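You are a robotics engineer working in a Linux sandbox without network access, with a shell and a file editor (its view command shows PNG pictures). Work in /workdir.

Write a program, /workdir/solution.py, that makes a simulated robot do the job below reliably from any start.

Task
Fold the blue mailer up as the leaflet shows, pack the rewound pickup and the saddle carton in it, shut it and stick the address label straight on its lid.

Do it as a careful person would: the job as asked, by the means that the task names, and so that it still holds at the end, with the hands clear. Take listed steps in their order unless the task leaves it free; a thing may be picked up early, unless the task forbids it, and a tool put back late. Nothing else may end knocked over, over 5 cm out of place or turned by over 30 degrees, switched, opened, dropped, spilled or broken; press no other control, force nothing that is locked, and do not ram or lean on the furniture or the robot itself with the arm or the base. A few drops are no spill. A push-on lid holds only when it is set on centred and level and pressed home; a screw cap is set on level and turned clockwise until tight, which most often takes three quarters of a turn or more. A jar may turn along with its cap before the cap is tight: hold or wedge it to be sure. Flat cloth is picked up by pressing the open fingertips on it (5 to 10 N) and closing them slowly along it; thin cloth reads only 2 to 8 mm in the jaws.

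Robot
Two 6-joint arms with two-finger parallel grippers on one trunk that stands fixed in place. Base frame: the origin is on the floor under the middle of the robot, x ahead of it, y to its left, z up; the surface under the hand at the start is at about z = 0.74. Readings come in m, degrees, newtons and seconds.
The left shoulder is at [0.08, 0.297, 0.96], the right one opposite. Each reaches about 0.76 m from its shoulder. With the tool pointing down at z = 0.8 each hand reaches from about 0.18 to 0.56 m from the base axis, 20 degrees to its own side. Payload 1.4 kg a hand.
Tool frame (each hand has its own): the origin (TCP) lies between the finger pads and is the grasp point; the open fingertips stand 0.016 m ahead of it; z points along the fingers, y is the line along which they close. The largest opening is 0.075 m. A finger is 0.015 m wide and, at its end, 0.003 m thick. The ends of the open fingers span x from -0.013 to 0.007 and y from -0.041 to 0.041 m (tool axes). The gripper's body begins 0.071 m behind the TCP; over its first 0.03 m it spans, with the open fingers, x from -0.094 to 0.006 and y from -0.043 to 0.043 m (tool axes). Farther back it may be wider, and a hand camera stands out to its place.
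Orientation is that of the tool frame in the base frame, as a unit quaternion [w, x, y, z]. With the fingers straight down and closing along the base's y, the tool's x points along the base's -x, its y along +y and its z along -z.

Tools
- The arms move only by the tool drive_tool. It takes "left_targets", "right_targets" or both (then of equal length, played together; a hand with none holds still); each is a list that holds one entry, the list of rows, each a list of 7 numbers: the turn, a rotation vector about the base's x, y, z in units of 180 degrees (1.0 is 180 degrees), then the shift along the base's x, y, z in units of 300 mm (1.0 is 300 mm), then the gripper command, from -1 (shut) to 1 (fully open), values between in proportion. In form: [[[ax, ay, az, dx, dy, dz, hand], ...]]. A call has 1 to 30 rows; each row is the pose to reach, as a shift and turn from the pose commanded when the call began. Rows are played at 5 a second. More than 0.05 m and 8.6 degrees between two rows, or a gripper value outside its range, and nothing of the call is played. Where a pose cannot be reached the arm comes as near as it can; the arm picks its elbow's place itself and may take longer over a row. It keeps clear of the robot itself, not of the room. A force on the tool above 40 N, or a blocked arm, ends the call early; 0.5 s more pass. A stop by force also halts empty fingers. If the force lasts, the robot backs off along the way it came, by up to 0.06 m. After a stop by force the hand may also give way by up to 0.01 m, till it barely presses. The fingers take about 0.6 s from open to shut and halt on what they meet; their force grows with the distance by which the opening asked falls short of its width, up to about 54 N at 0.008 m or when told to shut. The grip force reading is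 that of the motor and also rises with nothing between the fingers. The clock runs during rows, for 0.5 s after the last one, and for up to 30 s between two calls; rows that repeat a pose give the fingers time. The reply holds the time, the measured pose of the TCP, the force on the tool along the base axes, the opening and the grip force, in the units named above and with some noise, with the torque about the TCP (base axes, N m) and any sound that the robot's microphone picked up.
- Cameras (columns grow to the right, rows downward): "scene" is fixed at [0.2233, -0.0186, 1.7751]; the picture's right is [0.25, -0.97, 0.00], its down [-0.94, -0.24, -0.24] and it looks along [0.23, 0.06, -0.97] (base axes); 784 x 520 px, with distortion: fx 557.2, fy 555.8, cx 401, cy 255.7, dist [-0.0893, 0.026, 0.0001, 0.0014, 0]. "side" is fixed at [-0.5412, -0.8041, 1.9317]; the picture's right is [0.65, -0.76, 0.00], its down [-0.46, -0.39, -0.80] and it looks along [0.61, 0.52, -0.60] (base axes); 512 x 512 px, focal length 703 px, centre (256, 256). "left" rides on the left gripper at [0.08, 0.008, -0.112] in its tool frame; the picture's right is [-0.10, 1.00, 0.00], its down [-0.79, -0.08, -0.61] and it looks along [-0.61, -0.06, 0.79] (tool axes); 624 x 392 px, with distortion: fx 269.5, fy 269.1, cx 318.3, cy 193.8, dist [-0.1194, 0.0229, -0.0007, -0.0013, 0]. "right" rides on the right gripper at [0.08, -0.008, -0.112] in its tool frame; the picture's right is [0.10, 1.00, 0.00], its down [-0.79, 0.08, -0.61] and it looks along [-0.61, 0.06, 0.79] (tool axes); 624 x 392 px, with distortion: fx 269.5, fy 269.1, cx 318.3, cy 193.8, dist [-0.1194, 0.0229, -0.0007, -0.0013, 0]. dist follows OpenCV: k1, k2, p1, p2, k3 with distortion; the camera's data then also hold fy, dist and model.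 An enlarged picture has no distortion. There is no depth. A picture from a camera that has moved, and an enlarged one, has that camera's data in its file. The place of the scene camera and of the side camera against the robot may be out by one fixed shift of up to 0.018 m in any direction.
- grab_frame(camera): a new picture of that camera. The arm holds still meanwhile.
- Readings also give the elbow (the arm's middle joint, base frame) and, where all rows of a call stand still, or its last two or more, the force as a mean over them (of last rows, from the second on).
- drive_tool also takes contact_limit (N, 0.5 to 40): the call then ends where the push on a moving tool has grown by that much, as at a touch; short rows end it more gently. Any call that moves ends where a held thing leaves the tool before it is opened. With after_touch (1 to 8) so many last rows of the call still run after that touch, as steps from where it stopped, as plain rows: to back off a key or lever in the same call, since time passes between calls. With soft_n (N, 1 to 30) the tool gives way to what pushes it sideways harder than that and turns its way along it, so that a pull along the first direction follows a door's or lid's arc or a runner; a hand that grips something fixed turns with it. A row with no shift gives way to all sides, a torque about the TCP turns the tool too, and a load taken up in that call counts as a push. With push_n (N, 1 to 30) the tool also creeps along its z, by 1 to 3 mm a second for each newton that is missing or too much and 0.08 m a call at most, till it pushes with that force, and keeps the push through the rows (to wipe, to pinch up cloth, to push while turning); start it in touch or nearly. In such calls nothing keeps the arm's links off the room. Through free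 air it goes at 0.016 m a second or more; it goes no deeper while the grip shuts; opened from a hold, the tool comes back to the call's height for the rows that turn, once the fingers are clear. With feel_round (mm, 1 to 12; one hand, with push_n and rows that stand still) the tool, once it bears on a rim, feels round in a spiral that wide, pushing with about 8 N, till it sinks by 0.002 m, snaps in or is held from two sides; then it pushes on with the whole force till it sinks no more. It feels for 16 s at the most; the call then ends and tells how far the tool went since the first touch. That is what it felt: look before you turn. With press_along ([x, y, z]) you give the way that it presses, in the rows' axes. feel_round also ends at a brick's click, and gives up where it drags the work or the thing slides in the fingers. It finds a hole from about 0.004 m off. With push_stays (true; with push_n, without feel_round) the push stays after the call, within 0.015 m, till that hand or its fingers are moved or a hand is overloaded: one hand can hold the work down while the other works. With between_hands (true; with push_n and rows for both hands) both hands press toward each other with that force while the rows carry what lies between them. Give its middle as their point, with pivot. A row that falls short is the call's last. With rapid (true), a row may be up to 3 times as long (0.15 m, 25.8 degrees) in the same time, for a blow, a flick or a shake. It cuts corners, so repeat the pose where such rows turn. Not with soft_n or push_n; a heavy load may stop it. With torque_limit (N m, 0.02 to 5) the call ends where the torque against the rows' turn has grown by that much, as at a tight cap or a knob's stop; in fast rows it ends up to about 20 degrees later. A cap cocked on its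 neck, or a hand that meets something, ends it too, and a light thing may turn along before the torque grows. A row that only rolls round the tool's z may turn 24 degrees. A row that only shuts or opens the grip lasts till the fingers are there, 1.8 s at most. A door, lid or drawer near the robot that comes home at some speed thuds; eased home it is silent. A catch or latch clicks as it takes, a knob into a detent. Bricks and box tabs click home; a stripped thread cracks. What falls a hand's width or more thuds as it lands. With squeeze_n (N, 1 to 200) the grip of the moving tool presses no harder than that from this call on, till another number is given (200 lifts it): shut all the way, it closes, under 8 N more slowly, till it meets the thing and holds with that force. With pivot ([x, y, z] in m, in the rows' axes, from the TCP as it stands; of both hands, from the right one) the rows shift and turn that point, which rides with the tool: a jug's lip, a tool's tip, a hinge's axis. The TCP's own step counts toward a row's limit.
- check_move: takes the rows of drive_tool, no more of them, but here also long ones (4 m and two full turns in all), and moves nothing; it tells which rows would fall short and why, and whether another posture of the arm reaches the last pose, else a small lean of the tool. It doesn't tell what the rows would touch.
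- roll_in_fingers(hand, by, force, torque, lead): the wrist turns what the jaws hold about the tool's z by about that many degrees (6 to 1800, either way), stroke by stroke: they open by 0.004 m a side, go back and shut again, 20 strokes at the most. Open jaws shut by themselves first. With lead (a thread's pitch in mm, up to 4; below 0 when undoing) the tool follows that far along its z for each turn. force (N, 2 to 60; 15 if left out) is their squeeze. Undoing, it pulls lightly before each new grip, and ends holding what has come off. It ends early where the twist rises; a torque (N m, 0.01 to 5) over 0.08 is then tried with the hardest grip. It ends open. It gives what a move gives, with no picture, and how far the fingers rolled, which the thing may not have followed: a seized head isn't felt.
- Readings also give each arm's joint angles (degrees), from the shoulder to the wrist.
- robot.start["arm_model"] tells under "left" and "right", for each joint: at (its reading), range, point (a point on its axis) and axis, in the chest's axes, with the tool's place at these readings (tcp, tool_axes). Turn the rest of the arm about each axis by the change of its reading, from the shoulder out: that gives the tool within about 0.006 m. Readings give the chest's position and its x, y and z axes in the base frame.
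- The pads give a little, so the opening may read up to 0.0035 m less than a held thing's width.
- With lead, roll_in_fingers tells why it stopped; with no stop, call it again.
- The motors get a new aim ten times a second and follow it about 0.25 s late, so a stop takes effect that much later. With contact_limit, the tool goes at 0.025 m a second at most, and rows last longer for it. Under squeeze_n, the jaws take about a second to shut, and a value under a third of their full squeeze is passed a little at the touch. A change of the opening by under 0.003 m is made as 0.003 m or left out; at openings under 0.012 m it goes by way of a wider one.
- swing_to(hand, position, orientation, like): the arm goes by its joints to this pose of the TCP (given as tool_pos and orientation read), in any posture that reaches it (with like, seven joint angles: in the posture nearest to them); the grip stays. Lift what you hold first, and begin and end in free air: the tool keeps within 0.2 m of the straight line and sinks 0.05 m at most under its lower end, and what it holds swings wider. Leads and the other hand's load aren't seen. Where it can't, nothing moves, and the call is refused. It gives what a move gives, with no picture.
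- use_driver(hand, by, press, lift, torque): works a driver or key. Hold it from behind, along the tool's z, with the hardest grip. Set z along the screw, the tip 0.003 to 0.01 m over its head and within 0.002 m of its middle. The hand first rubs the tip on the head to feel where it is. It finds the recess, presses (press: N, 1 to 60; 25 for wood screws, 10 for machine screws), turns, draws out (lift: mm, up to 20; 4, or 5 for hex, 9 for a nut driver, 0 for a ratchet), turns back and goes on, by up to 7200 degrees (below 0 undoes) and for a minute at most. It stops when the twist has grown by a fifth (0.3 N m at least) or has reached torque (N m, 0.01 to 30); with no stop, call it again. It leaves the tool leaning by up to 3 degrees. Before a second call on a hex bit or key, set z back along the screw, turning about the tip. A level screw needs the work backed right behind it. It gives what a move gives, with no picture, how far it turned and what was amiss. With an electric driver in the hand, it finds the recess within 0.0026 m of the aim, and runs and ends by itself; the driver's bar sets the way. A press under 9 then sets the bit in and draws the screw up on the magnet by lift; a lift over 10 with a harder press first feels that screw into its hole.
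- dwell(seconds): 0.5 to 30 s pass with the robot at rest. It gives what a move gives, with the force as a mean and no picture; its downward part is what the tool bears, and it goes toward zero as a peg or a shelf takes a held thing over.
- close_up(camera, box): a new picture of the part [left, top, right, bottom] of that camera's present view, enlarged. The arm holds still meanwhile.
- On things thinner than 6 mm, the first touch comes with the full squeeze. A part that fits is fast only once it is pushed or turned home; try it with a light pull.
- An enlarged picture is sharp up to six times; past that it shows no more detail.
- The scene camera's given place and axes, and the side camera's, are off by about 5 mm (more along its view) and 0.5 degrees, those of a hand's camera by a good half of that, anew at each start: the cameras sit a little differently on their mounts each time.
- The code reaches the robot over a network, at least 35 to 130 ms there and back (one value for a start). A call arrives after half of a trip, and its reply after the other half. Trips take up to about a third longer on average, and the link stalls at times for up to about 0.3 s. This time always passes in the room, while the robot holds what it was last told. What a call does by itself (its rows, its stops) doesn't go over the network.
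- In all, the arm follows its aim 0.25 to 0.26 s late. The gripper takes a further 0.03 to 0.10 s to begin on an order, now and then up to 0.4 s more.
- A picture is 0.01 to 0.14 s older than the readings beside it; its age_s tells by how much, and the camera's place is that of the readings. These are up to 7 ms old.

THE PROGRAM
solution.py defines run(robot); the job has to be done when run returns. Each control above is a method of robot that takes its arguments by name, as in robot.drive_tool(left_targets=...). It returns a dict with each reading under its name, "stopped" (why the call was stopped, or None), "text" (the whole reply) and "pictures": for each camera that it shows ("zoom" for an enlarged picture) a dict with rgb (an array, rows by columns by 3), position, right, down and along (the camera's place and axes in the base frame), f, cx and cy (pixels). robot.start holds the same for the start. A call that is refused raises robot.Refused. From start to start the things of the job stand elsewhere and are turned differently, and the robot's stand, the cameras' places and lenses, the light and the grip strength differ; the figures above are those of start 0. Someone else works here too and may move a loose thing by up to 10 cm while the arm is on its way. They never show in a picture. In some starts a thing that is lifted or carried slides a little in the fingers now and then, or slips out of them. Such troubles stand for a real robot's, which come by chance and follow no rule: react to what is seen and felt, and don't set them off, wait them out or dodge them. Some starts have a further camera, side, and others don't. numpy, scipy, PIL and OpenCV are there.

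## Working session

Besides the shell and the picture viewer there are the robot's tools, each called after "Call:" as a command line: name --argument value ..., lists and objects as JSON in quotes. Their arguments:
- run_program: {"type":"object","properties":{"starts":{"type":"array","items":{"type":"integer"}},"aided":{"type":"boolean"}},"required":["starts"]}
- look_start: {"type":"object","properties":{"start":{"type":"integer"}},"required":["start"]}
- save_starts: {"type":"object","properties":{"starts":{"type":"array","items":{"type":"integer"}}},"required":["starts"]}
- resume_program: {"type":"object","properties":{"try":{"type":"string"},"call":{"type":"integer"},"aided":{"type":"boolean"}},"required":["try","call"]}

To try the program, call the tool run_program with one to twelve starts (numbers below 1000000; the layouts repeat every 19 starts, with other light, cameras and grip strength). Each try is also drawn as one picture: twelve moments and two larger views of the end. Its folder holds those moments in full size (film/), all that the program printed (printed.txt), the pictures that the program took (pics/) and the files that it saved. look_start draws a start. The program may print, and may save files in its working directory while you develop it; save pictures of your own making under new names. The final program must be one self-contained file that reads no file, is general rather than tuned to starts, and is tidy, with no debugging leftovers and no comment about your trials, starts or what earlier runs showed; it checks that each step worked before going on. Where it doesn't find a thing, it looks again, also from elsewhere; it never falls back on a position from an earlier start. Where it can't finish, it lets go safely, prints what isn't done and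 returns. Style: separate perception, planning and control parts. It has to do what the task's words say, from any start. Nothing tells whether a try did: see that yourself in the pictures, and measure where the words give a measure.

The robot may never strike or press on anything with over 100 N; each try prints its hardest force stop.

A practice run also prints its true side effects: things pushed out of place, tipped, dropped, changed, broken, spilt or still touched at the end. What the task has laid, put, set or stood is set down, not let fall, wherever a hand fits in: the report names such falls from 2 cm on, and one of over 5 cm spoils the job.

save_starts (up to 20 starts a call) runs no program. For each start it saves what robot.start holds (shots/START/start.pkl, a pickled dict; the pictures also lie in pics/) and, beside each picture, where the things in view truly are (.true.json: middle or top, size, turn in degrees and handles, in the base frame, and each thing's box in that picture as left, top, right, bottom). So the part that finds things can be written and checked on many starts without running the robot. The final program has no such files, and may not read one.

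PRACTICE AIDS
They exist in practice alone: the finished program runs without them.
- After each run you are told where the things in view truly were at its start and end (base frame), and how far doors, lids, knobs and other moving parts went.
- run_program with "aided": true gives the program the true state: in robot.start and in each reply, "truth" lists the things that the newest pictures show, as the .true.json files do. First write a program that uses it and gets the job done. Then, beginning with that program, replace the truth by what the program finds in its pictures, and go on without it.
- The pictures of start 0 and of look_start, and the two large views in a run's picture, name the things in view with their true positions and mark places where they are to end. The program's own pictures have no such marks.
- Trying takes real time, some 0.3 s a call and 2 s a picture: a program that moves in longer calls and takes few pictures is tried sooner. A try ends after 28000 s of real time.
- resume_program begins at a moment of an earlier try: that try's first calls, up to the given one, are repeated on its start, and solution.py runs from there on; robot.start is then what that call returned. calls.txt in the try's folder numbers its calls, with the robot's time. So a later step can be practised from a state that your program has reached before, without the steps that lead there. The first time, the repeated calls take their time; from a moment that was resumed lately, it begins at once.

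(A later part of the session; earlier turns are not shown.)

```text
truly, at the end (base frame, m): blue mailer middle [0.406, 0.066, 0.741], turned -77.0 degrees; rewound pickup middle [0.393, 0.061, 0.751], turned -75.0 degrees; blue mailer inside top [0.41, 0.067, 0.743], turned -77.0 degrees; saddle carton middle [0.425, 0.07, 0.751], turned 103.0 degrees; address label middle [0.411, 0.045, 0.799], turned -78.0 degrees; machine head middle [0.359, -0.541, 0.763], turned -86.0 degrees; machine head middle [0.359, -0.595, 0.763], turned -96.0 degrees; label feeder middle [0.491, -0.295, 0.777], turned -110.0 degrees; machine head middle [0.359, -0.645, 0.763], turned -87.0 degrees; blue mailer left wall top middle [0.388, 0.144, 0.8], turned to 79.3 degrees (shut 90.0, open 0.0); machine head middle [0.359, -0.699, 0.763], turned -93.0 degrees; blue mailer left outer wall middle [0.387, 0.148, 0.771], turned to 89.6 degrees (shut 90.0, open 0.0); blue mailer left front ear middle [0.36, 0.138, 0.769], turned to 89.5 degrees (shut 90.0, open 0.0); blue mailer left inner wall middle [0.389, 0.141, 0.773], turned to 99.9 degrees (shut 90.0, open 0.0); blue mailer left lid wing middle [0.391, 0.137, 0.776], turned to 89.0 degrees (shut 90.0, open 0.0); blue mailer left back ear middle [0.416, 0.151, 0.769], turned to 89.5 degrees (shut 90.0, open 0.0)
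truly, parts that move: blue mailer left inner wall turns from 90 (shut) to 0 (open) degrees: 0 at the start, 0 to 107.3 on the way, 99.9 at the end; blue mailer left wall top turns from 90 (shut) to 0 (open) degrees: 0 at the start, 0 to 80.4 on the way, 79.3 at the end; blue mailer left front ear turns from 90 (shut) to 0 (open) degrees: -0 at the start, -12.5 to 158 on the way, 89.5 at the end; blue mailer left outer wall turns from 90 (shut) to 0 (open) degrees: -0 at the start, -0 to 90.5 on the way, 89.6 at the end; blue mailer right outer wall turns from 90 (shut) to 0 (open) degrees: 0 at the start, -0.1 to 90.4 on the way, 89.6 at the end; blue mailer right wall top turns from 90 (shut) to 0 (open) degrees: 0 at the start, 0 to 93.2 on the way, 80.2 at the end; blue mailer right front ear turns from 90 (shut) to 0 (open) degrees: -0 at the start, -12.5 to 157 on the way, 89.5 at the end; blue mailer right back ear turns from 90 (shut) to 0 (open) degrees: 0 at the start, -2.4 to 130.4 on the way, 89.5 at the end
[44] set the pickup aside: the pickup was not where it had been.
[79] fold the back: the mailer has moved.
get_ready:40 clear_table:62 raise_walls:143 fold_ears:195 roll_sides:279 pack:302 fold_flaps:398 shut_lid:419 label:446 finish:449 OK 1003s

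start 51: the program ran to its end; ended at 1112 s after 461 calls; force stops 0; side effects: none; picture: runs/106_start51/film.png
truly, at the start (base frame, m): blue mailer middle [0.339, -0.041, 0.741], turned -117.0 degrees; rewound pickup middle [0.551, 0.029, 0.748], turned 177.0 degrees; blue mailer inside top [0.343, -0.042, 0.743], turned -117.0 degrees; saddle carton middle [0.54, 0.128, 0.748], turned 42.0 degrees; address label middle [0.531, -0.35, 0.815], turned -70.0 degrees; blue mailer left front ear middle [0.315, 0.086, 0.741], turned to -0.0 degrees (shut 90.0, open 0.0); blue mailer right back ear middle [0.363, -0.168, 0.741], turned to 0.0 degrees (shut 90.0, open 0.0); blue mailer right lid wing middle [0.44, -0.196, 0.741], turned to 0.0 degrees (shut 90.0, open 0.0); blue mailer left outer wall middle [0.39, 0.06, 0.741], turned to -0.0 degrees (shut 90.0, open 0.0); blue mailer left wall top middle [0.405, 0.088, 0.741], turned to -0.0 degrees (shut 90.0, open 0.0); blue mailer left inner wall middle [0.419, 0.117, 0.741], turned to -0.0 degrees (shut 90.0, open 0.0); blue mailer right outer wall middle [0.288, -0.141, 0.741], turned to -0.0 degrees (shut 90.0, open 0.0); blue mailer right wall top middle [0.274, -0.17, 0.741], turned to -0.0 degrees (shut 90.0, open 0.0); blue mailer front wall middle [0.268, -0.004, 0.741], turned to 0.0 degrees (shut 90.0, open 0.0); blue mailer right inner wall middle [0.259, -0.198, 0.741], turned to -0.0 degrees (shut 90.0, open 0.0); blue mailer back wall middle [0.411, -0.077, 0.741], turned to -0.0 degrees (shut 90.0, open 0.0)
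truly, at the end (base frame, m): blue mailer middle [0.368, -0.01, 0.741], turned -82.0 degrees; rewound pickup middle [0.356, -0.015, 0.751], turned 99.0 degrees; blue mailer inside top [0.372, -0.01, 0.743], turned -82.0 degrees; saddle carton middle [0.395, -0.008, 0.751], turned -81.0 degrees; address label middle [0.37, -0.034, 0.799], turned -82.0 degrees; machine head middle [0.409, -0.591, 0.763], turned -86.0 degrees; machine head middle [0.409, -0.645, 0.763], turned -96.0 degrees; machine head middle [0.409, -0.695, 0.763], turned -87.0 degrees; label feeder middle [0.571, -0.335, 0.777], turned -70.0 degrees; blue mailer left wall top middle [0.356, 0.069, 0.8], turned to 78.2 degrees (shut 90.0, open 0.0); blue mailer right wall top middle [0.379, -0.09, 0.8], turned to 81.1 degrees (shut 90.0, open 0.0); blue mailer left outer wall middle [0.356, 0.072, 0.771], turned to 89.6 degrees (shut 90.0, open 0.0); machine head middle [0.409, -0.749, 0.763], turned -93.0 degrees; blue mailer left back ear middle [0.384, 0.073, 0.769], turned to 89.5 degrees (shut 90.0, open 0.0); blue mailer left inner wall middle [0.357, 0.065, 0.773], turned to 100.9 degrees (shut 90.0, open 0.0); blue mailer left front ear middle [0.327, 0.065, 0.769], turned to 89.5 degrees (shut 90.0, open 0.0)
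truly, parts that move: blue mailer left front ear turns from 90 (shut) to 0 (open) degrees: -0 at the start, -10.7 to 152 on the way, 89.5 at the end; blue mailer right back ear turns from 90 (shut) to 0 (open) degrees: 0 at the start, -0.8 to 144.8 on the way, 89.5 at the end; blue mailer right lid wing turns from 90 (shut) to 0 (open) degrees: 0 at the start, -0.3 to 147.2 on the way, 89 at the end; blue mailer left outer wall turns from 90 (shut) to 0 (open) degrees: -0 at the start, -0.1 to 90.5 on the way, 89.6 at the end; blue mailer left wall top turns from 90 (shut) to 0 (open) degrees: -0 at the start, -0 to 80.1 on the way, 78.2 at the end; blue mailer left inner wall turns from 90 (shut) to 0 (open) degrees: -0 at the start, -0 to 111.6 on the way, 100.9 at the end; blue mailer right outer wall turns from 90 (shut) to 0 (open) degrees: -0 at the start, -0.4 to 90.4 on the way, 89.6 at the end; blue mailer right wall top turns from 90 (shut) to 0 (open) degrees: -0 at the start, -0.1 to 92.1 on the way, 81.1 at the end
[53] set the carton aside: the carton was not where it had been.
get_ready:40 clear_table:55 raise_walls:138 fold_ears:176 roll_sides:263 pack:291 fold_flaps:401 shut_lid:431 label:458 finish:461 OK 966s

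start 53: the program ran to its end; ended at 1128 s after 490 calls; force stops 1, the hardest at 40 N; side effects: ret box front is still touched; picture: runs/106_start53/film.png
truly, at the start (base frame, m): blue mailer middle [0.312, 0.056, 0.741], turned -84.0 degrees; rewound pickup middle [0.512, 0.256, 0.748], turned 128.0 degrees; blue mailer inside top [0.316, 0.057, 0.743], turned -84.0 degrees; saddle carton middle [0.447, 0.356, 0.748], turned -176.0 degrees; address label middle [0.43, -0.232, 0.815], turned -78.0 degrees; blue mailer right front ear middle [0.245, -0.054, 0.741], turned to -0.0 degrees (shut 90.0, open 0.0); blue mailer right outer wall middle [0.324, -0.055, 0.741], turned to -0.0 degrees (shut 90.0, open 0.0); blue mailer right wall top middle [0.328, -0.088, 0.741], turned to -0.0 degrees (shut 90.0, open 0.0); blue mailer right inner wall middle [0.331, -0.119, 0.741], turned to -0.0 degrees (shut 90.0, open 0.0); blue mailer front wall middle [0.233, 0.048, 0.741], turned to 0.0 degrees (shut 90.0, open 0.0); blue mailer right back ear middle [0.402, -0.037, 0.741], turned to 0.0 degrees (shut 90.0, open 0.0); blue mailer back wall middle [0.393, 0.065, 0.741], turned to -0.0 degrees (shut 90.0, open 0.0); blue mailer left front ear middle [0.223, 0.15, 0.741], turned to -0.0 degrees (shut 90.0, open 0.0); blue mailer right lid wing middle [0.481, -0.019, 0.741], turned to 0.0 degrees (shut 90.0, open 0.0); blue mailer left outer wall middle [0.3, 0.168, 0.741], turned to -0.0 degrees (shut 90.0, open 0.0); blue mailer lid middle [0.471, 0.074, 0.741], turned to -0.0 degrees (shut 90.0, open 0.0)
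truly, at the end (base frame, m): blue mailer middle [0.313, 0.19, 0.741], turned -54.0 degrees; rewound pickup middle [0.299, 0.178, 0.751], turned 128.0 degrees; blue mailer inside top [0.316, 0.192, 0.743], turned -54.0 degrees; saddle carton middle [0.331, 0.199, 0.752], turned 125.0 degrees; address label middle [0.43, -0.232, 0.815], turned -78.0 degrees; blue mailer front wall middle [0.271, 0.159, 0.77], turned to 89.1 degrees (shut 90.0, open 0.0); blue mailer right lid wing middle [0.416, 0.15, 0.849], turned to 9.0 degrees (shut 90.0, open 0.0); blue mailer right wall top middle [0.36, 0.125, 0.8], turned to 80.6 degrees (shut 90.0, open 0.0); blue mailer left front ear middle [0.242, 0.237, 0.769], turned to 89.4 degrees (shut 90.0, open 0.0); blue mailer left wall top middle [0.266, 0.255, 0.8], turned to 79.3 degrees (shut 90.0, open 0.0); blue mailer left inner wall middle [0.268, 0.252, 0.773], turned to 99.9 degrees (shut 90.0, open 0.0); blue mailer left outer wall middle [0.264, 0.257, 0.771], turned to 89.6 degrees (shut 90.0, open 0.0); blue mailer right outer wall middle [0.362, 0.122, 0.771], turned to 89.6 degrees (shut 90.0, open 0.0); blue mailer right inner wall middle [0.358, 0.128, 0.772], turned to 98.6 degrees (shut 90.0, open 0.0); blue mailer right back ear middle [0.384, 0.142, 0.769], turned to 89.4 degrees (shut 90.0, open 0.0); blue mailer right front ear middle [0.336, 0.108, 0.769], turned to 89.4 degrees (shut 90.0, open 0.0)
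truly, parts that move: blue mailer right front ear turns from 90 (shut) to 0 (open) degrees: -0 at the start, -9.3 to 153.1 on the way, 89.4 at the end; blue mailer right outer wall turns from 90 (shut) to 0 (open) degrees: -0 at the start, -0.2 to 90.4 on the way, 89.6 at the end; blue mailer right wall top turns from 90 (shut) to 0 (open) degrees: -0 at the start, -0 to 92.1 on the way, 80.6 at the end; blue mailer right inner wall turns from 90 (shut) to 0 (open) degrees: -0 at the start, -0 to 110.4 on the way, 98.6 at the end; blue mailer front wall turns from 90 (shut) to 0 (open) degrees: 0 at the start, 0 to 139.3 on the way, 89.1 at the end; blue mailer right back ear turns from 90 (shut) to 0 (open) degrees: 0 at the start, -3 to 131.4 on the way, 89.4 at the end; blue mailer back wall turns from 90 (shut) to 0 (open) degrees: -0 at the start, -0 to 99.2 on the way, 89.7 at the end; blue mailer left front ear turns from 90 (shut) to 0 (open) degrees: -0 at the start, -9.3 to 156.1 on the way, 89.4 at the end
get_ready:44 clear_table:52 raise_walls:119 fold_ears:159 roll_sides:253 pack:275 FAILED fold_flaps [490] Trouble('could not fold the right wing') 1032s

start 48: the program ran to its end; ended at 1082 s after 431 calls; force stops 0; side effects: none; picture: runs/106_start48/film.png
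truly, at the start (base frame, m): blue mailer middle [0.341, -0.142, 0.741], turned -83.0 degrees; rewound pickup middle [0.349, 0.169, 0.748], turned 118.0 degrees; blue mailer inside top [0.345, -0.142, 0.743], turned -83.0 degrees; saddle carton middle [0.472, 0.221, 0.748], turned 7.0 degrees; address label middle [0.416, -0.404, 0.815], turned -108.0 degrees; blue mailer left inner wall middle [0.32, 0.033, 0.741], turned to -0.0 degrees (shut 90.0, open 0.0); blue mailer left wall top middle [0.324, 0.002, 0.741], turned to -0.0 degrees (shut 90.0, open 0.0); blue mailer left outer wall middle [0.328, -0.03, 0.741], turned to -0.0 degrees (shut 90.0, open 0.0); blue mailer left front ear middle [0.251, -0.05, 0.741], turned to -0.0 degrees (shut 90.0, open 0.0); blue mailer right front ear middle [0.275, -0.253, 0.741], turned to -0.0 degrees (shut 90.0, open 0.0); blue mailer right outer wall middle [0.355, -0.254, 0.741], turned to -0.0 degrees (shut 90.0, open 0.0); blue mailer left back ear middle [0.408, -0.031, 0.741], turned to 0.0 degrees (shut 90.0, open 0.0); blue mailer right wall top middle [0.358, -0.286, 0.741], turned to -0.0 degrees (shut 90.0, open 0.0); blue mailer right inner wall middle [0.362, -0.317, 0.741], turned to -0.0 degrees (shut 90.0, open 0.0); blue mailer front wall middle [0.262, -0.152, 0.741], turned to 0.0 degrees (shut 90.0, open 0.0); blue mailer right back ear middle [0.432, -0.234, 0.741], turned to 0.0 degrees (shut 90.0, open 0.0)
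truly, at the end (base frame, m): blue mailer middle [0.334, 0.116, 0.741], turned -70.0 degrees; rewound pickup middle [0.324, 0.107, 0.752], turned 110.0 degrees; blue mailer inside top [0.338, 0.118, 0.743], turned -70.0 degrees; saddle carton middle [0.355, 0.124, 0.751], turned -70.0 degrees; address label middle [0.344, 0.093, 0.799], turned -72.0 degrees; label feeder middle [0.457, -0.417, 0.777], turned -108.0 degrees; machine head middle [0.359, -0.541, 0.763], turned -86.0 degrees; machine head middle [0.359, -0.595, 0.763], turned -96.0 degrees; blue mailer left wall top middle [0.307, 0.192, 0.8], turned to 78.3 degrees (shut 90.0, open 0.0); blue mailer left back ear middle [0.333, 0.201, 0.769], turned to 89.5 degrees (shut 90.0, open 0.0); blue mailer left outer wall middle [0.306, 0.195, 0.771], turned to 89.6 degrees (shut 90.0, open 0.0); blue mailer left inner wall middle [0.308, 0.188, 0.773], turned to 100.8 degrees (shut 90.0, open 0.0); blue mailer left lid wing middle [0.31, 0.185, 0.776], turned to 89.0 degrees (shut 90.0, open 0.0); machine head middle [0.359, -0.645, 0.763], turned -87.0 degrees; blue mailer left front ear middle [0.279, 0.182, 0.769], turned to 89.5 degrees (shut 90.0, open 0.0); machine head middle [0.359, -0.699, 0.763], turned -93.0 degrees
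truly, parts that move: blue mailer left inner wall turns from 90 (shut) to 0 (open) degrees: -0 at the start, -0 to 112.4 on the way, 100.8 at the end; blue mailer left wall top turns from 90 (shut) to 0 (open) degrees: -0 at the start, -0 to 80.2 on the way, 78.3 at the end; blue mailer left outer wall turns from 90 (shut) to 0 (open) degrees: -0 at the start, -0 to 90.7 on the way, 89.6 at the end; blue mailer left front ear turns from 90 (shut) to 0 (open) degrees: -0 at the start, -13.7 to 159.8 on the way, 89.5 at the end; blue mailer right front ear turns from 90 (shut) to 0 (open) degrees: -0 at the start, -13.7 to 157.7 on the way, 89.4 at the end; blue mailer right outer wall turns from 90 (shut) to 0 (open) degrees: -0 at the start, -0.1 to 90.4 on the way, 89.5 at the end; blue mailer left back ear turns from 90 (shut) to 0 (open) degrees: 0 at the start, -4.1 to 138.4 on the way, 89.5 at the end; blue mailer right wall top turns from 90 (shut) to 0 (open) degrees: -0 at the start, -0 to 95.3 on the way, 93 at the end
get_ready:40 clear_table:48 raise_walls:122 fold_ears:169 roll_sides:247 pack:273 fold_flaps:364 shut_lid:398 label:428 finish:431 OK 1017s

start 56: the program ran to its end; ended at 1200 s after 460 calls; force stops 0; side effects: none; picture: runs/106_start56/film.png
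truly, at the start (base frame, m): blue mailer middle [0.257, -0.076, 0.741], turned -87.0 degrees; rewound pickup middle [0.213, 0.219, 0.748], turned -90.0 degrees; blue mailer inside top [0.261, -0.076, 0.743], turned -87.0 degrees; saddle carton middle [0.5, 0.197, 0.748], turned 83.0 degrees; address label middle [0.42, -0.252, 0.815], turned -108.0 degrees; blue mailer right back ear middle [0.341, -0.174, 0.741], turned to 0.0 degrees (shut 90.0, open 0.0); blue mailer right outer wall middle [0.263, -0.188, 0.741], turned to -0.0 degrees (shut 90.0, open 0.0); label feeder middle [0.461, -0.265, 0.777], turned -108.0 degrees; blue mailer right lid wing middle [0.421, -0.16, 0.741], turned to 0.0 degrees (shut 90.0, open 0.0); blue mailer right wall top middle [0.264, -0.22, 0.741], turned to -0.0 degrees (shut 90.0, open 0.0); blue mailer right inner wall middle [0.266, -0.252, 0.741], turned to -0.0 degrees (shut 90.0, open 0.0); blue mailer left back ear middle [0.33, 0.031, 0.741], turned to 0.0 degrees (shut 90.0, open 0.0); blue mailer left inner wall middle [0.247, 0.1, 0.741], turned to -0.0 degrees (shut 90.0, open 0.0); blue mailer left wall top middle [0.249, 0.069, 0.741], turned to -0.0 degrees (shut 90.0, open 0.0); blue mailer back wall middle [0.337, -0.072, 0.741], turned to -0.0 degrees (shut 90.0, open 0.0); blue mailer left outer wall middle [0.251, 0.037, 0.741], turned to -0.0 degrees (shut 90.0, open 0.0)
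truly, at the end (base frame, m): blue mailer middle [0.377, 0.147, 0.741], turned -69.0 degrees; rewound pickup middle [0.362, 0.137, 0.751], turned -69.0 degrees; blue mailer inside top [0.38, 0.148, 0.743], turned -69.0 degrees; saddle carton middle [0.397, 0.15, 0.751], turned -72.0 degrees; address label middle [0.387, 0.125, 0.799], turned -70.0 degrees; machine head middle [0.309, -0.491, 0.763], turned -86.0 degrees; machine head middle [0.309, -0.545, 0.763], turned -96.0 degrees; blue mailer left wall top middle [0.348, 0.222, 0.8], turned to 79.8 degrees (shut 90.0, open 0.0); machine head middle [0.309, -0.595, 0.763], turned -87.0 degrees; blue mailer left outer wall middle [0.347, 0.225, 0.771], turned to 89.6 degrees (shut 90.0, open 0.0); blue mailer left inner wall middle [0.349, 0.218, 0.773], turned to 99.3 degrees (shut 90.0, open 0.0); blue mailer left lid wing middle [0.352, 0.215, 0.776], turned to 89.0 degrees (shut 90.0, open 0.0); blue mailer left back ear middle [0.375, 0.232, 0.769], turned to 89.5 degrees (shut 90.0, open 0.0); blue mailer left front ear middle [0.321, 0.211, 0.769], turned to 89.5 degrees (shut 90.0, open 0.0); label feeder middle [0.461, -0.265, 0.777], turned -108.0 degrees; machine head middle [0.309, -0.649, 0.763], turned -93.0 degrees
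truly, parts that move: blue mailer right back ear turns from 90 (shut) to 0 (open) degrees: 0 at the start, -2.6 to 132 on the way, 89.5 at the end; blue mailer right outer wall turns from 90 (shut) to 0 (open) degrees: -0 at the start, -0.2 to 90.4 on the way, 89.6 at the end; blue mailer right lid wing turns from 90 (shut) to 0 (open) degrees: 0 at the start, -0.3 to 149.7 on the way, 89 at the end; blue mailer right wall top turns from 90 (shut) to 0 (open) degrees: -0 at the start, -0 to 91.7 on the way, 81.3 at the end; blue mailer right inner wall turns from 90 (shut) to 0 (open) degrees: -0 at the start, -0 to 112.1 on the way, 97.9 at the end; blue mailer left back ear turns from 90 (shut) to 0 (open) degrees: 0 at the start, -5.5 to 135.7 on the way, 89.5 at the end; blue mailer left inner wall turns from 90 (shut) to 0 (open) degrees: -0 at the start, -0 to 111.4 on the way, 99.3 at the end; blue mailer left wall top turns from 90 (shut) to 0 (open) degrees: -0 at the start, -0 to 81.9 on the way, 79.8 at the end
get_ready:40 clear_table:56 raise_walls:132 fold_ears:179 roll_sides:277 pack:305 fold_flaps:409 shut_lid:431 label:457 finish:460 OK 1058s
```

```bash
cd /workdir; sed -n '/===== clear_table/,/===== raise/p' runs/106_start38/log.txt | cut -c1-220; grep -n survey runs/106_start38/log.txt; sed -n '/===== pack/,$p' runs/106_start38/log.txt | cut -c1-220 | head -40
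```

```text
===== clear_table
WAY left transfer_stroke['pickup',0,0] (368,84,-54) 0@-180c-115 0@-180c-126
transfer pickup left (0, 0)
[42] spot pickup left True [417.2 355.5] 9 d [-0.1  3. ] true [392, 374, 748] -167 t0
[43] 4/4 l[-190,199,8] e[2,1,2] F[-1,-1,1] o18.2 M[0,0]y0t0 
[44] 1/1 l[-192,196,24] e[0,-3,-4] F[0,-1,-2] o18.2 M[0,0]y0t0 
[46] 4/4 l[-172,263,7] e[1,1,2] F[-2,-5,2] o18.2 M[0,0]y0t0 
[47] 1/1 l[-172,262,6] e[1,0,0] F[0,0,0] o22.5 M[0,0]y0t0 
[48] 2/2 l[-174,260,77] e[-1,-2,-4] F[-3,-6,-1] o22.5 M[0,0]y0t0 
moved pickup -> [480.  377.5] 0 False
CK 48 48
CK clear_table 48
===== raise_walls
2:survey 227.5 447.5 feeder[538, -250]-68/[538, -253, 777] -68 t0 carton[594, 374]118/[595, 366, 748] 119 t0 pickup[390, 382]13/[392, 374, 748] -167 t0
4:survey 232.5 417.5 feeder[528, -281]-71/[538, -253, 777] -68 t0 carton[620, 333]115/[595, 366, 748] 119 t0 pickup[417, 352]10/[392, 374, 748] -167 t0
===== pack
cost 2.9
transfer carton left (38, 180)
[255] spot carton left False [619.7 333. ] 115 d [0. 0.] true [595, 366, 748] 119 t0
Trying again to pack the carton: the carton was not where it had been.
[259] seen s d[0,1,2]y-0 
cost 6.8
transfer carton left (38, 180)
[261] spot carton left True [578.2 367.7] 114 d [-41.5  34.7] true [595, 366, 748] 119 t0
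Trying again to pack the carton: the carton was not where it had been.
  !![264] None ['left hand out of reach, approached as far as the arm can: row 5 (row 5: joint 4 at its end (1 is at the shoulder); short by 0.012 m and 0.0 degrees)']
  !![265] None ['left hand out of reach, approached as far as the arm can: row 2 (row 2: joint 4 at its end (1 is at the shoulder); short by 0.005 m and 0.0 degrees)']
  !![266] None ['left hand out of reach, approached as far as the arm can: row 5 (row 5: joint 4 at its end (1 is at the shoulder); short by 0.005 m and 0.0 degrees)']
  !![267] None ['left hand out of reach, approached as far as the arm can: row 5 (row 5: joint 4 at its end (1 is at the shoulder); short by 0.005 m and 0.0 degrees)']
[272] seen s d[0,0,0]y0 
cost 7.2
l ['carton', 38, 180] 12 6.0
WAY left strokes[] (442,79,-71)->(440,80,-60) 22@-178c180 22@-167c-170
[274] seen l d[0,1,-1]y1 
[275] 4/4 l[-30,-51,45] e[0,1,2] F[0,0,0] o2.3 M[-1,1]y-0t0 
[276] 2/2 l[-21,-60,45] e[2,-1,3] F[-1,1,1] o2.3 M[1,-1]y-0t0 
[277] 4/4 l[-44,-52,81] e[2,0,-1] F[-3,-2,0] o44.4 M[1,-1]y-0t0 
[278] seen l d[1,1,1]y0 
CK 278 278
transfer carton left (38, 180)
[280] spot carton left False [620.2 332.5] 114 d [0. 0.] true [595, 366, 748] 119 t0
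Trying again to pack the carton: the carton was not where it had been.
[286] seen s d[1,-3,0]y-1 
cost 5.6
transfer carton left (38, 180)
[288] spot carton left False [619.5 333.2] 115 d [0. 0.] true [595, 366, 748] 119 t0
Trying again to pack the carton: the carton was not where it had been.
[294] seen s d[0,0,0]y-0 
cost 5.5
transfer carton left (38, 180)
[296] spot carton left True [587.2 364. ] 114 d [-32.3  30.8] true [595, 366, 748] 119 t0
Trying again to pack the carton: the carton was not where it had been.
  !![299] None ['left hand out of reach, approached as far as the arm can: row 5 (row 5: joint 4 at its end (1 is at the shoulder); short by 0.01 m and 0.0 degrees)']
  !![300] None ['left hand out of reach, approached as far as the arm can: row 2 (row 2: joint 4 at its end (1 is at the shoulder); short by 0.005 m and 0.0 degrees)']
  !![301] None ['left hand out of reach, approached as far as the arm can: row 5 (row 5: joint 4 at its end (1 is at the shoulder); short by 0.004 m and 0.0 degrees)']
```

```bash
cd /workdir && sed -n '/===== fold_ears/,$p' runs/106_start41/log.txt | cut -c1-200 | head -50; sed -n '/===== raise_walls/,/===== fold_ears/p' runs/106_start41/log.txt | cut -c1-200 | tail -22
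```

```text
===== fold_ears
cost 2.1
[139] seen r d[-1,-2,-1]y-0 front=83 back=78 lbe=4
[140] pin 24@-30c2  r[51,-6,2] e[6,-6,-3] F[1,-1,22] o0.0 M[1,1]y-0t0 
WAY left ear_stroke['back','left'] (367,-79,-102) 36@170c-73 36@-170c-70 48@-150c-50 48@-150c-50
[142] seen l d[3,-3,-2]y-0 front=83 back=79 lbe=5
[143] 2/2 l[-119,61,15] e[-2,0,-3] F[0,4,-1] o0.0 M[-1,2]y0t0 
[144] 8/8 l[-53,27,8] e[-4,-5,-7] F[-1,1,0] o0.0 M[-1,2]y0t0 lbe=113/152 back=60/84
[146] 4/4 l[-101,20,24] e[1,1,-2] F[0,0,-1] o0.0 M[-1,2]y0t0 lbe=65/88 back=60/79
[147] seen l d[-1,5,1]y0 front=83 back=57 lid=4 lbe=68
CK 147 147
cost 2.1
WAY left ear_stroke['back','left'] (369,-81,-103) 48@-150c-50 48@-135c-45 48@-150c-50
[149] seen l d[2,-2,0]y-1 front=83 back=56!60 lid=5 lbe=68
[150] 2/2 l[-102,36,35] e[-1,1,2] F[0,1,-1] o0.0 M[-1,0]y0t0 back=62/56
[151] 5/5 l[-53,27,7] e[-4,-5,-8] F[0,2,0] o0.0 M[-1,0]y0t0 lbe=115/152 back=55/84
[153] 4/4 l[-101,22,27] e[0,-9,-9] F[0,-1,-3] o0.0 M[-1,0]y0t0 lbe=64/88 back=53/56
[154] seen l d[-2,3,1]y1 front=83 back=49 lbe=68
CK 154 154
cost 1.9
WAY left ear_stroke['back','left'] (369,-81,-103) 48@-150c-50 48@-135c-45 48@-150c-50
[156] seen l d[2,-3,0]y-1 front=84 back=55!60 lid=5 lbe=68!62
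[157] 2/2 l[-102,35,32] e[-1,-1,-2] F[-1,2,-1] o0.0 M[-1,1]y0t0 back=62/55
[158] 5/5 l[-53,28,7] e[-4,-4,-8] F[-1,2,0] o0.0 M[-1,1]y0t0 lbe=116/152 back=55/84
[160] 4/4 l[-102,23,28] e[-1,-9,-8] F[1,-1,-3] o0.0 M[-1,1]y0t0 lbe=65/88 back=52/55
[161] seen l d[-2,3,0]y1 front=83 back=49 lbe=69
CK 161 161
cost 1.9
WAY left ear_stroke['back','left'] (369,-81,-103) 48@-150c-50 48@-135c-45 48@-150c-50
[163] seen l d[2,-2,0]y-1 front=84 back=55!60 lid=5 lbe=69!64
[164] 2/2 l[-103,34,32] e[-2,-2,-2] F[-1,1,-2] o0.0 M[-1,1]y0t0 back=62/55
[165] 5/5 l[-53,27,6] e[-4,-4,-8] F[-2,-2,1] o0.0 M[-1,1]y0t0 lbe=116/152 back=55/84
[167] 4/4 l[-103,22,27] e[-1,-9,-9] F[0,-1,-2] o0.0 M[-1,1]y0t0 lbe=65/88 back=53/55
[168] seen l d[-2,3,0]y1 front=83 back=50 lbe=68
CK 168 168
cost 1.9
WAY left ear_stroke['back','left'] (369,-81,-103) 48@-150c-50 48@-135c-45 48@-150c-50
[170] seen l d[2,-3,0]y-1 front=83 back=55!60 lid=5 lbe=68!64
[171] 2/2 l[-103,34,32] e[-2,-2,-2] F[-1,1,-1] o0.0 M[0,1]y0t0 back=62/55
[172] 5/5 l[-54,27,7] e[-5,-5,-8] F[-1,2,1] o0.0 M[0,1]y0t0 lbe=115/152 back=57/84
[174] 4/4 l[-102,23,27] e[-1,-8,-9] F[1,-1,-2] o0.0 M[0,1]y0t0 lbe=65/88 back=52/55
[175] seen l d[-2,3,0]y1 front=83 back=49 lbe=68
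CK 175 175
  File "solution.py", line 2531, in fold_ears
    self.fold(f"{side} {wall} ear", 72, (functools.partial(ear_ways, wall=wall, side=side),), 4)
    ~~~~~~~~~^^^^^^^^^^^^^^^^^^^^^^^^^^^^^^^^^^^^^^^^^^^^^^^^^^^^^^^^^^^^^^^^^^^^^^^^^^^^^^^^^^^
  File "solution.py", line 2510, in fold
    self.achieve(f"fold the {name}", lambda: self.mailer.angles[name] > least, step, 5)
    ~~~~~~~~~~~~^^^^^^^^^^^^^^^^^^^^^^^^^^^^^^^^^^^^^^^^^^^^^^^^^^^^^^^^^^^^^^^^^^^^^^^
  File "solution.py", line 2397, in achieve
[112] seen r d[4,-3,1]y0 front=51 back=49 lbe=4
[113] pin 24@60c-2  r[0,12,1] e[0,2,-4] F[0,-2,21] o0.0 M[-2,1]y-0t0 
WAY left front_stroke[-22] (366,-82,-103) 24@-90c-180
[115] seen l d[-3,3,-1]y-0 front=52 back=48 lbe=4
[116] 2/2 l[-22,-88,32] e[0,-1,0] F[-1,-1,0] o0.0 M[1,-1]y0t0 
[117] 7/7 l[-22,-23,31] e[0,-9,4] F[-2,-8,7] o0.0 M[1,-1]y0t0 rfe=-8/0 front=139/147 lfe=-8/0
[119] 4/4 l[-24,-73,41] e[-2,1,-2] F[1,1,-1] o0.0 M[1,-1]y0t0 front=83/79
[120] seen l d[0,0,0]y-0 front=83 back=49 lbe=4
CK 120 120
cost 2.6
[124] seen r d[2,0,-1]y-0 front=83 back=47 lbe=4
[125] pin 24@0c-155  r[123,-3,3] e[3,-3,-2] F[0,0,22] o0.0 M[-1,0]y0t0 
WAY left regrip_stroke['back','left',143,(111,85),22,55,1] (369,-81,-103) 37@161c24 35@-175c-2 60@-131c-29 36@166c7
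[127] seen l d[2,-1,1]y0 front=85 back=48 lbe=4
[128] 4/4 l[-114,63,32] e[-3,2,-2] F[0,-3,2] o2.0 M[-2,4]y-1t0 
[129] 6/6 l[-116,29,22] e[-5,4,0] F[-2,3,6] o3.0 M[-2,-1]y-0t0 
[131] 7/7 l[-136,62,67] e[1,-2,-4] F[0,0,-1] o25.7 M[-2,-1]y-0t0 
[132] seen l d[-2,-1,0]y1 front=85 back=80?12 lbe=4
CK 132 132
[137] seen s d[-1,1,0]y-0 front=85 back=81 lbe=4
CK raise_walls 137
===== fold_ears
```

```bash
cd /workdir && sed -n '/===== fold_ears/,$p' runs/106_start39/log.txt | cut -c1-200 | grep -v "^CK\|^cost" | head -90
```

```text
===== fold_ears
[135] seen r d[1,-2,-1]y0 front=85 back=79 lbe=6 rfe=0!-8
[136] pin 24@-30c2  r[52,-7,2] e[7,-7,-4] F[1,-1,23] o0.0 M[-1,1]y0t0 rfe=-8/0
WAY left ear_stroke['back','left'] (351,-81,-101) 24@150c-46 36@170c-51 36@-150c-48 48@-150c-50
[138] seen l d[0,0,0]y-1 front=85 back=79 lbe=6 rfe=0!-8
[139] 2/2 l[-119,58,14] e[-2,-2,-3] F[0,2,0] o0.0 M[0,1]y0t0 rfe=-8/0
[140] 8/8 l[-53,33,8] e[-4,1,-7] F[0,1,-2] o0.0 M[0,1]y0t0 rfe=-8/0 lfe=-8/0 back=74/84 lbe=15/152
[142] 4/4 l[-101,19,22] e[0,0,-3] F[1,-2,1] o0.0 M[0,1]y0t0 rfe=-8/0 lfe=-8/0 back=74/79 lbe=15/88
[143] seen l d[0,2,-1]y1 front=85 back=70!74 lid=8 lfe=0!-8 lbe=19?7 rfe=0!-8
WAY left ear_stroke['back','left'] (353,-80,-100) 36@170c-51 36@-170c-50 48@-150c-50 48@-150c-50
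[145] seen l d[0,-1,-1]y-1 front=85 back=72 lid=7 lbe=19 rfe=0!-8
[146] 2/2 l[-120,52,15] e[-2,-1,-4] F[-1,3,-1] o0.0 M[0,0]y0t0 rfe=-8/0
[147] 7/7 l[-56,27,5] e[-6,-5,-10] F[-1,2,1] o0.0 M[0,0]y0t0 rfe=-8/0 lfe=-8/0 back=73/84 lbe=130/152
[149] 4/4 l[-103,20,24] e[-1,-2,-4] F[0,-1,0] o0.0 M[0,0]y0t0 rfe=-8/0 lfe=-8/0 back=62/72 lbe=71/88
[150] seen l d[1,1,1]y1 front=85 back=60 lfe=0!-8 lbe=79!71 rfe=0!-8
WAY left ear_stroke['front','left'] (352,-81,-100) 24@-150c-25 24@180c-24
[152] seen l d[1,-1,1]y0 front=85 back=59 lfe=0!-8 lbe=74 rfe=0!-8
[153] 2/2 l[-117,-63,19] e[0,-3,0] F[0,-1,0] o0.0 M[-1,0]y-0t0 rfe=-8/0 lfe=-6/0
[154] 8/8 l[-72,-56,8] e[-21,-27,-7] F[-6,-2,5] o0.0 M[0,2]y-1t1 rfe=-8/0 lfe=24/152 front=102/85
[156] 4/4 l[-103,-29,19] e[0,-12,-3] F[1,0,-1] o0.0 M[0,7]y-4t0 rfe=-8/0 lfe=21/88 front=96/85
[157] seen l d[-2,10,0]y-4 front=92!96 back=60 lfe=88?12!21 lbe=75 rfe=0!-8
[162] seen s d[1,1,1]y-1 front=90 back=66 lbe=71 rfe=0!-8 rbe=3!-1 rw=4
[164] seen r d[-2,0,-1]y-1 front=88 back=62 lfe=0!9 lbe=70 rfe=0!-8
[165] pin 12@-44c-44  r[48,-3,2] e[3,-3,-2] F[1,-1,20] o0.0 M[1,0]y1t0 rfe=-8/0 lfe=9/0 front=85/90
WAY left ear_stroke['front','left'] (362,-81,-106) 36@-150c-28 36@-170c-28 36@170c-25 24@180c-24
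[167] seen l d[2,-3,0]y1 front=86 back=61 lfe=1!9 lbe=73 rfe=0!-8
[168] 2/2 l[-117,-59,19] e[0,0,1] F[-1,-1,1] o0.0 M[-1,1]y0t0 rfe=-8/0 lfe=9/1
[169] 8/8 l[-75,-59,7] e[-25,-30,-8] F[-9,-3,6] o0.0 M[1,4]y-1t1 rfe=-8/0 lfe=32/152 front=98/86
[171] 4/4 l[-102,-36,17] e[0,-19,-4] F[0,0,-1] o0.0 M[2,4]y-1t0 rfe=-8/0 lfe=29/88 front=95/86
[172] seen l d[1,5,0]y-1 front=92 back=60 lfe=88!29 lbe=75 rfe=0!-8
r ['back', 'right'] 14 0=feeder:-8b36
WAY left strokes[] (364,-85,-106)->(320,-100,-110) 22@-178c180 22@-179c178 22@179c176
[176] seen l d[8,9,0]y-5 front=83 back=63 lfe=87!16 lbe=71 rfe=0!-8
[177] 4/4 l[-31,-53,44] e[-1,0,1] F[-1,-2,1] o2.5 M[0,2]y1t0 rfe=-8/0 lfe=16/87 front=88/89
[178] 3/3 l[-4,-96,44] e[1,1,1] F[0,3,1] o2.5 M[3,4]y-0t0 rfe=-8/0 lfe=16/87
[179] 4/4 l[-46,-58,77] e[0,-1,-4] F[0,0,0] o44.1 M[3,5]y-0t0 rfe=-8/0 lfe=16/87
[180] seen l d[1,2,1]y0 front=89 back=63 lfe=86!16 lbe=71 rfe=0!-8
[182] seen l d[2,-1,-1]y-0 front=87 back=63 lfe=86!16 lbe=72 rfe=0!-8
[183] pin 24@-150c178  l[-34,-6,2] e[-9,-6,-4] F[-2,-1,23] o0.0 M[0,1]y0t0 rfe=-8/0 lfe=16/86
WAY right ear_stroke['back','right'] (321,-103,-110) 48@30c147 36@30c-159 60@-0c-102 48@-0c-105
[185] seen r d[0,2,1]y0 front=88 back=63 lfe=86!16 lbe=72
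[186] 2/2 r[118,65,11] e[1,-1,-2] F[0,2,-1] o0.0 M[0,-1]y-0t0 lfe=16/86
[187] 8/8 r[53,28,11] e[1,1,-4] F[2,-1,0] o0.0 M[0,-1]y-0t0 rbe=147/152 rfe=-8/0 lfe=16/86 back=74/84
[189] 4/4 r[98,26,34] e[-1,-2,1] F[-1,1,-1] o0.0 M[1,0]y-0t0 rbe=85/88 rfe=-8/0 lfe=16/86 back=74/63
[190] seen r d[0,0,-2]y-0 front=89 back=73 lfe=86!16 lbe=72 rfe=1!-8 rbe=84
r ['front', 'right'] 14 8.6
WAY left strokes[] (322,-104,-110)->(360,-100,-100) 22@-178c180 22@-172c-175 22@-167c-170
[194] seen l d[-1,2,0]y0 front=85 back=74 lfe=87!16 lbe=72 rfe=1!-8 rbe=86
[195] 4/4 l[-32,-54,45] e[-2,-2,2] F[-3,-2,1] o2.5 M[0,0]y1t0 rfe=-8/1 lfe=16/87
[196] 3/3 l[-38,-20,45] e[-2,4,1] F[0,-1,0] o2.5 M[2,6]y-0t0 rfe=-8/1 lfe=16/87
[197] 4/4 l[-45,-57,77] e[1,-1,-5] F[0,0,-1] o44.5 M[2,6]y-0t0 rfe=-8/1 lfe=16/87
[198] seen l d[1,4,0]y-0 front=90!85 back=72 lfe=87!16 lbe=71 rfe=1!-8 rbe=87
[200] UNSEEN l d[0,0,0]y-0 front=90!85 back=72 lfe=87!16 lbe=71 rfe=1!-8 rbe=87
[201] seen s d[1,0,-1]y-0 front=86 back=72 lfe=87!16 lbe=71 rfe=1!-8 rbe=87
[202] pin 12@-135c-158  l[-48,-4,1] e[-3,-4,-3] F[-1,0,23] o0.0 M[0,0]y0t0 rfe=-8/1 lfe=16/87 front=85/90
WAY right ear_stroke['front','right'] (364,-103,-100) 36@10c-129 24@-0c-156
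[204] seen r d[0,-2,0]y-0 front=86 back=73 lfe=87!16 lbe=71 rfe=0!-8 rbe=85
[205] 2/2 r[119,-67,16] e[2,-2,-2] F[1,-3,1] o0.0 M[0,1]y0t0 rfe=-5/0 lfe=16/87
[206] 8/8 r[53,-32,11] e[2,-3,-4] F[1,5,-2] o0.0 M[0,1]y0t0 rfe=157/152 lfe=16/87 front=80/86
[208] 4/4 r[102,-17,21] e[0,0,0] F[-1,1,-1] o0.0 M[0,1]y0t0 rfe=91/88 lfe=16/87 front=80/86
[209] seen r d[0,2,0]y0 front=81 back=73 lfe=87!16 lbe=71 rfe=91 rbe=85
[213] seen r d[0,1,1]y-0 front=81 back=73 lfe=87!16 lbe=71 rfe=93 rbe=86
[214] pin 12@-90c0  r[45,-6,0] e[0,-6,-3] F[0,0,22] o0.0 M[0,-1]y0t0 lfe=16/87
WAY left ear_stroke['back','left'] (364,-105,-100) 48@-165c-70 60@-160c-69 60@-150c-64 60@-160c-69
[216] seen l d[1,-2,-1]y-0 front=81 back=72 lfe=87!16 lbe=70 rfe=93 rbe=86
[217] 2/2 l[-100,28,29] e[-1,2,1] F[0,0,0] o0.0 M[-1,0]y0t0 lfe=16/87
[218] 5/5 l[-54,29,6] e[-4,-2,-9] F[-1,0,-2] o0.0 M[-1,0]y0t0 lfe=16/87 back=71/84 lbe=140/152
[220] 4/4 l[-100,20,25] e[0,-3,-5] F[0,-3,2] o0.0 M[-1,0]y0t0 lfe=16/87 back=66/72 lbe=79/88
[221] seen l d[-2,1,-1]y0 front=82 back=66 lfe=87!16 lbe=85!79 rfe=93 rbe=86
===== roll_sides
WAY right edge_hold_stroke['front',(30,-93),42,22,-1,12] (364,-103,-101) 22@5c-1
[224] seen r d[1,0,2]y0 front=81 back=67
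[225] 4/4 r[30,-50,44] e[0,0,2] F[0,-2,-1] o2.5 M[-2,-1]y-0t0 front=92/92
[226] 1/1 r[31,-51,43] e[1,-1,0] F[0,-1,12] o2.5 M[-2,-1]y-0t0 
WAY left stand_stroke['left',-1] (364,-105,-100) 57@-168c-82 59@-168c-81 61@-168c-81
[228] seen l d[-4,-1,-2]y0 front=92 back=66
[230] 2/2 l[-192,1,20] e[-2,1,2] F[-1,0,1] o0.0 M[3,0]y-0t7 ro=5/0 lo=0/18
[233] 8/8 l[-41,-7,44] e[-6,-7,-13] F[0,-1,1] o0.0 M[0,1]y-0t0 lo=0/92 lt=25/90
[235] 3/3 l[-132,-1,92] e[1,-1,-2] F[0,1,-1] o0.0 M[0,1]y-0t0 lo=0/50 lt=25/42
[236] seen l d[1,2,2]y-0 front=92 back=66 lt=27
WAY right edge_hold_stroke['front',(30,-93),42,22,-1,12] (366,-102,-100) 22@5c-1
[239] seen r d[1,-1,0]y-0 front=88 back=67 lt=25
[240] 4/4 r[31,-52,43] e[1,-2,1] F[1,-2,1] o2.5 M[0,-2]y0t0 
[241] 1/1 r[31,-52,42] e[1,-2,0] F[1,-1,12] o2.5 M[0,-2]y0t0 
WAY left stand_stroke['left',-1] (365,-103,-100) 57@-168c-82 59@-168c-81 61@-168c-81
[243] seen l d[-3,-2,-1]y-0 front=90 back=67 lt=27
[245] 2/2 l[-182,1,46] e[-1,1,2] F[0,0,1] o0.0 M[3,0]y0t7 lo=0/18
[248] 8/8 l[-39,-7,45] e[-5,-7,-13] F[-1,-1,1] o0.0 M[2,2]y0t0 lo=0/92 lt=26/90
[250] 3/3 l[-133,0,92] e[1,0,-1] F[2,0,-2] o0.0 M[2,2]y0t0 lo=0/50 lt=26/42
[251] seen l d[2,4,0]y0 front=90 back=67 lt=28
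```

```bash
cd /workdir && for d in runs/099_start* runs/106_start*; do echo -n "${d#runs/}: "; sed -n '/===== fold_ears/,/===== roll/p' $d/log.txt | grep -E "^\[[0-9]+\] [0-9]/[0-9] .*/152" | sed -E 's/.* e(\[[^]]*\]).* (l|r)(b|f)e=([0-9-]+)\/152.*/\2\3=\4/' | tr '\n' ' '; sed -n '/===== fold_ears/,/===== roll/p' $d/log.txt | grep seen | tail -1 | sed -E 's/.*y-?[0-9]+ //'; done
```

```text
099_start21: lb=149 lf=159 rb=115 rb=114 rb=112 rb=110 rf=138 front=77 back=58 lid=4 lfe=93 lbe=86 rfe=81 rbe=94!67
099_start23: lb=145 lf=156 rb=121 rf=153 front=74 back=60 lfe=87 lbe=84 rfe=90 rbe=84!70
099_start24: lb=147 lf=156 rb=145 rf=158 front=80 back=67 lfe=91 lbe=85 rfe=90 rbe=78
099_start25: lb=138 lf=153 rb=154 rf=156 lb=148 front=80 back=69 lfe=89 lbe=89 rfe=91 rbe=90
099_start27: lb=134 lf=162 rb=133 rf=149 front=79 back=60 lfe=94 lbe=77 rfe=86 rbe=77
099_start29: lb=133 lf=157 rb=150 rf=155 front=80 back=76 lfe=93 lbe=75 rfe=85!90 rbe=86
099_start30: lb=132 lf=157 rb=148 rf=153 front=78 back=72 lfe=94 lbe=73 rfe=88 rbe=84
099_start33: lb=128 lf=153 rb=147 rf=154 front=79 back=73 lfe=92 lbe=74 rfe=86 rbe=82
099_start35: lb=145 lf=156 rb=147 rf=147 front=81 back=65 lfe=93 lbe=79 rfe=91?11 rbe=84
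099_start36: lb=127 lf=147 rb=148 rf=156 lb=136 front=77 back=64 lfe=85 lbe=80 rfe=92 rbe=86
099_start37: lb=133 lf=162 rb=142 rf=151 front=74!78 back=66 lfe=95 lbe=77 rfe=84 rbe=75!79 rw=22
106_start38: lb=147 lf=160 rb=127 rf=153 front=78 back=65 lfe=95 lbe=86 rfe=86 rbe=73
106_start39: lb=15 lb=130 lf=24 lf=32 rb=147 rf=157 lb=140 front=82 back=66 lfe=87!16 lbe=85!79 rfe=93 rbe=86
106_start41: lb=113 lb=115 lb=116 lb=116 lb=115 front=83 back=49 lbe=68
106_start45: lb=137 lf=163 rb=133 rf=152 front=78 back=59 lfe=95 lbe=79 rfe=88 rbe=80!73
106_start47: lb=146 lf=157 rb=118 rb=118 rb=126 rb=128 rf=146 front=79 back=61 lfe=93 lbe=83 rfe=91?8!85 rbe=74 rw=4
106_start48: lb=138 lf=159 rb=151 rf=158 front=82 back=73 lfe=95 lbe=79 rfe=90 rbe=84
106_start50: lb=138 lf=158 rb=130 rf=157 front=78 back=60 lfe=94 lbe=80 rfe=90 rbe=76
106_start51: lb=133 lf=152 rb=145 rf=155 front=78 back=64 lid=5 lfe=90 lbe=75 rfe=90 rbe=83
106_start53: lb=149 lf=156 rb=131 rf=153 front=78 back=68 lfe=91 lbe=86 rfe=88 rbe=85!74
106_start56: lb=136 lf=164 rb=132 rf=152 front=79 back=60 lfe=94 lbe=78 rfe=88 rbe=83!73
```

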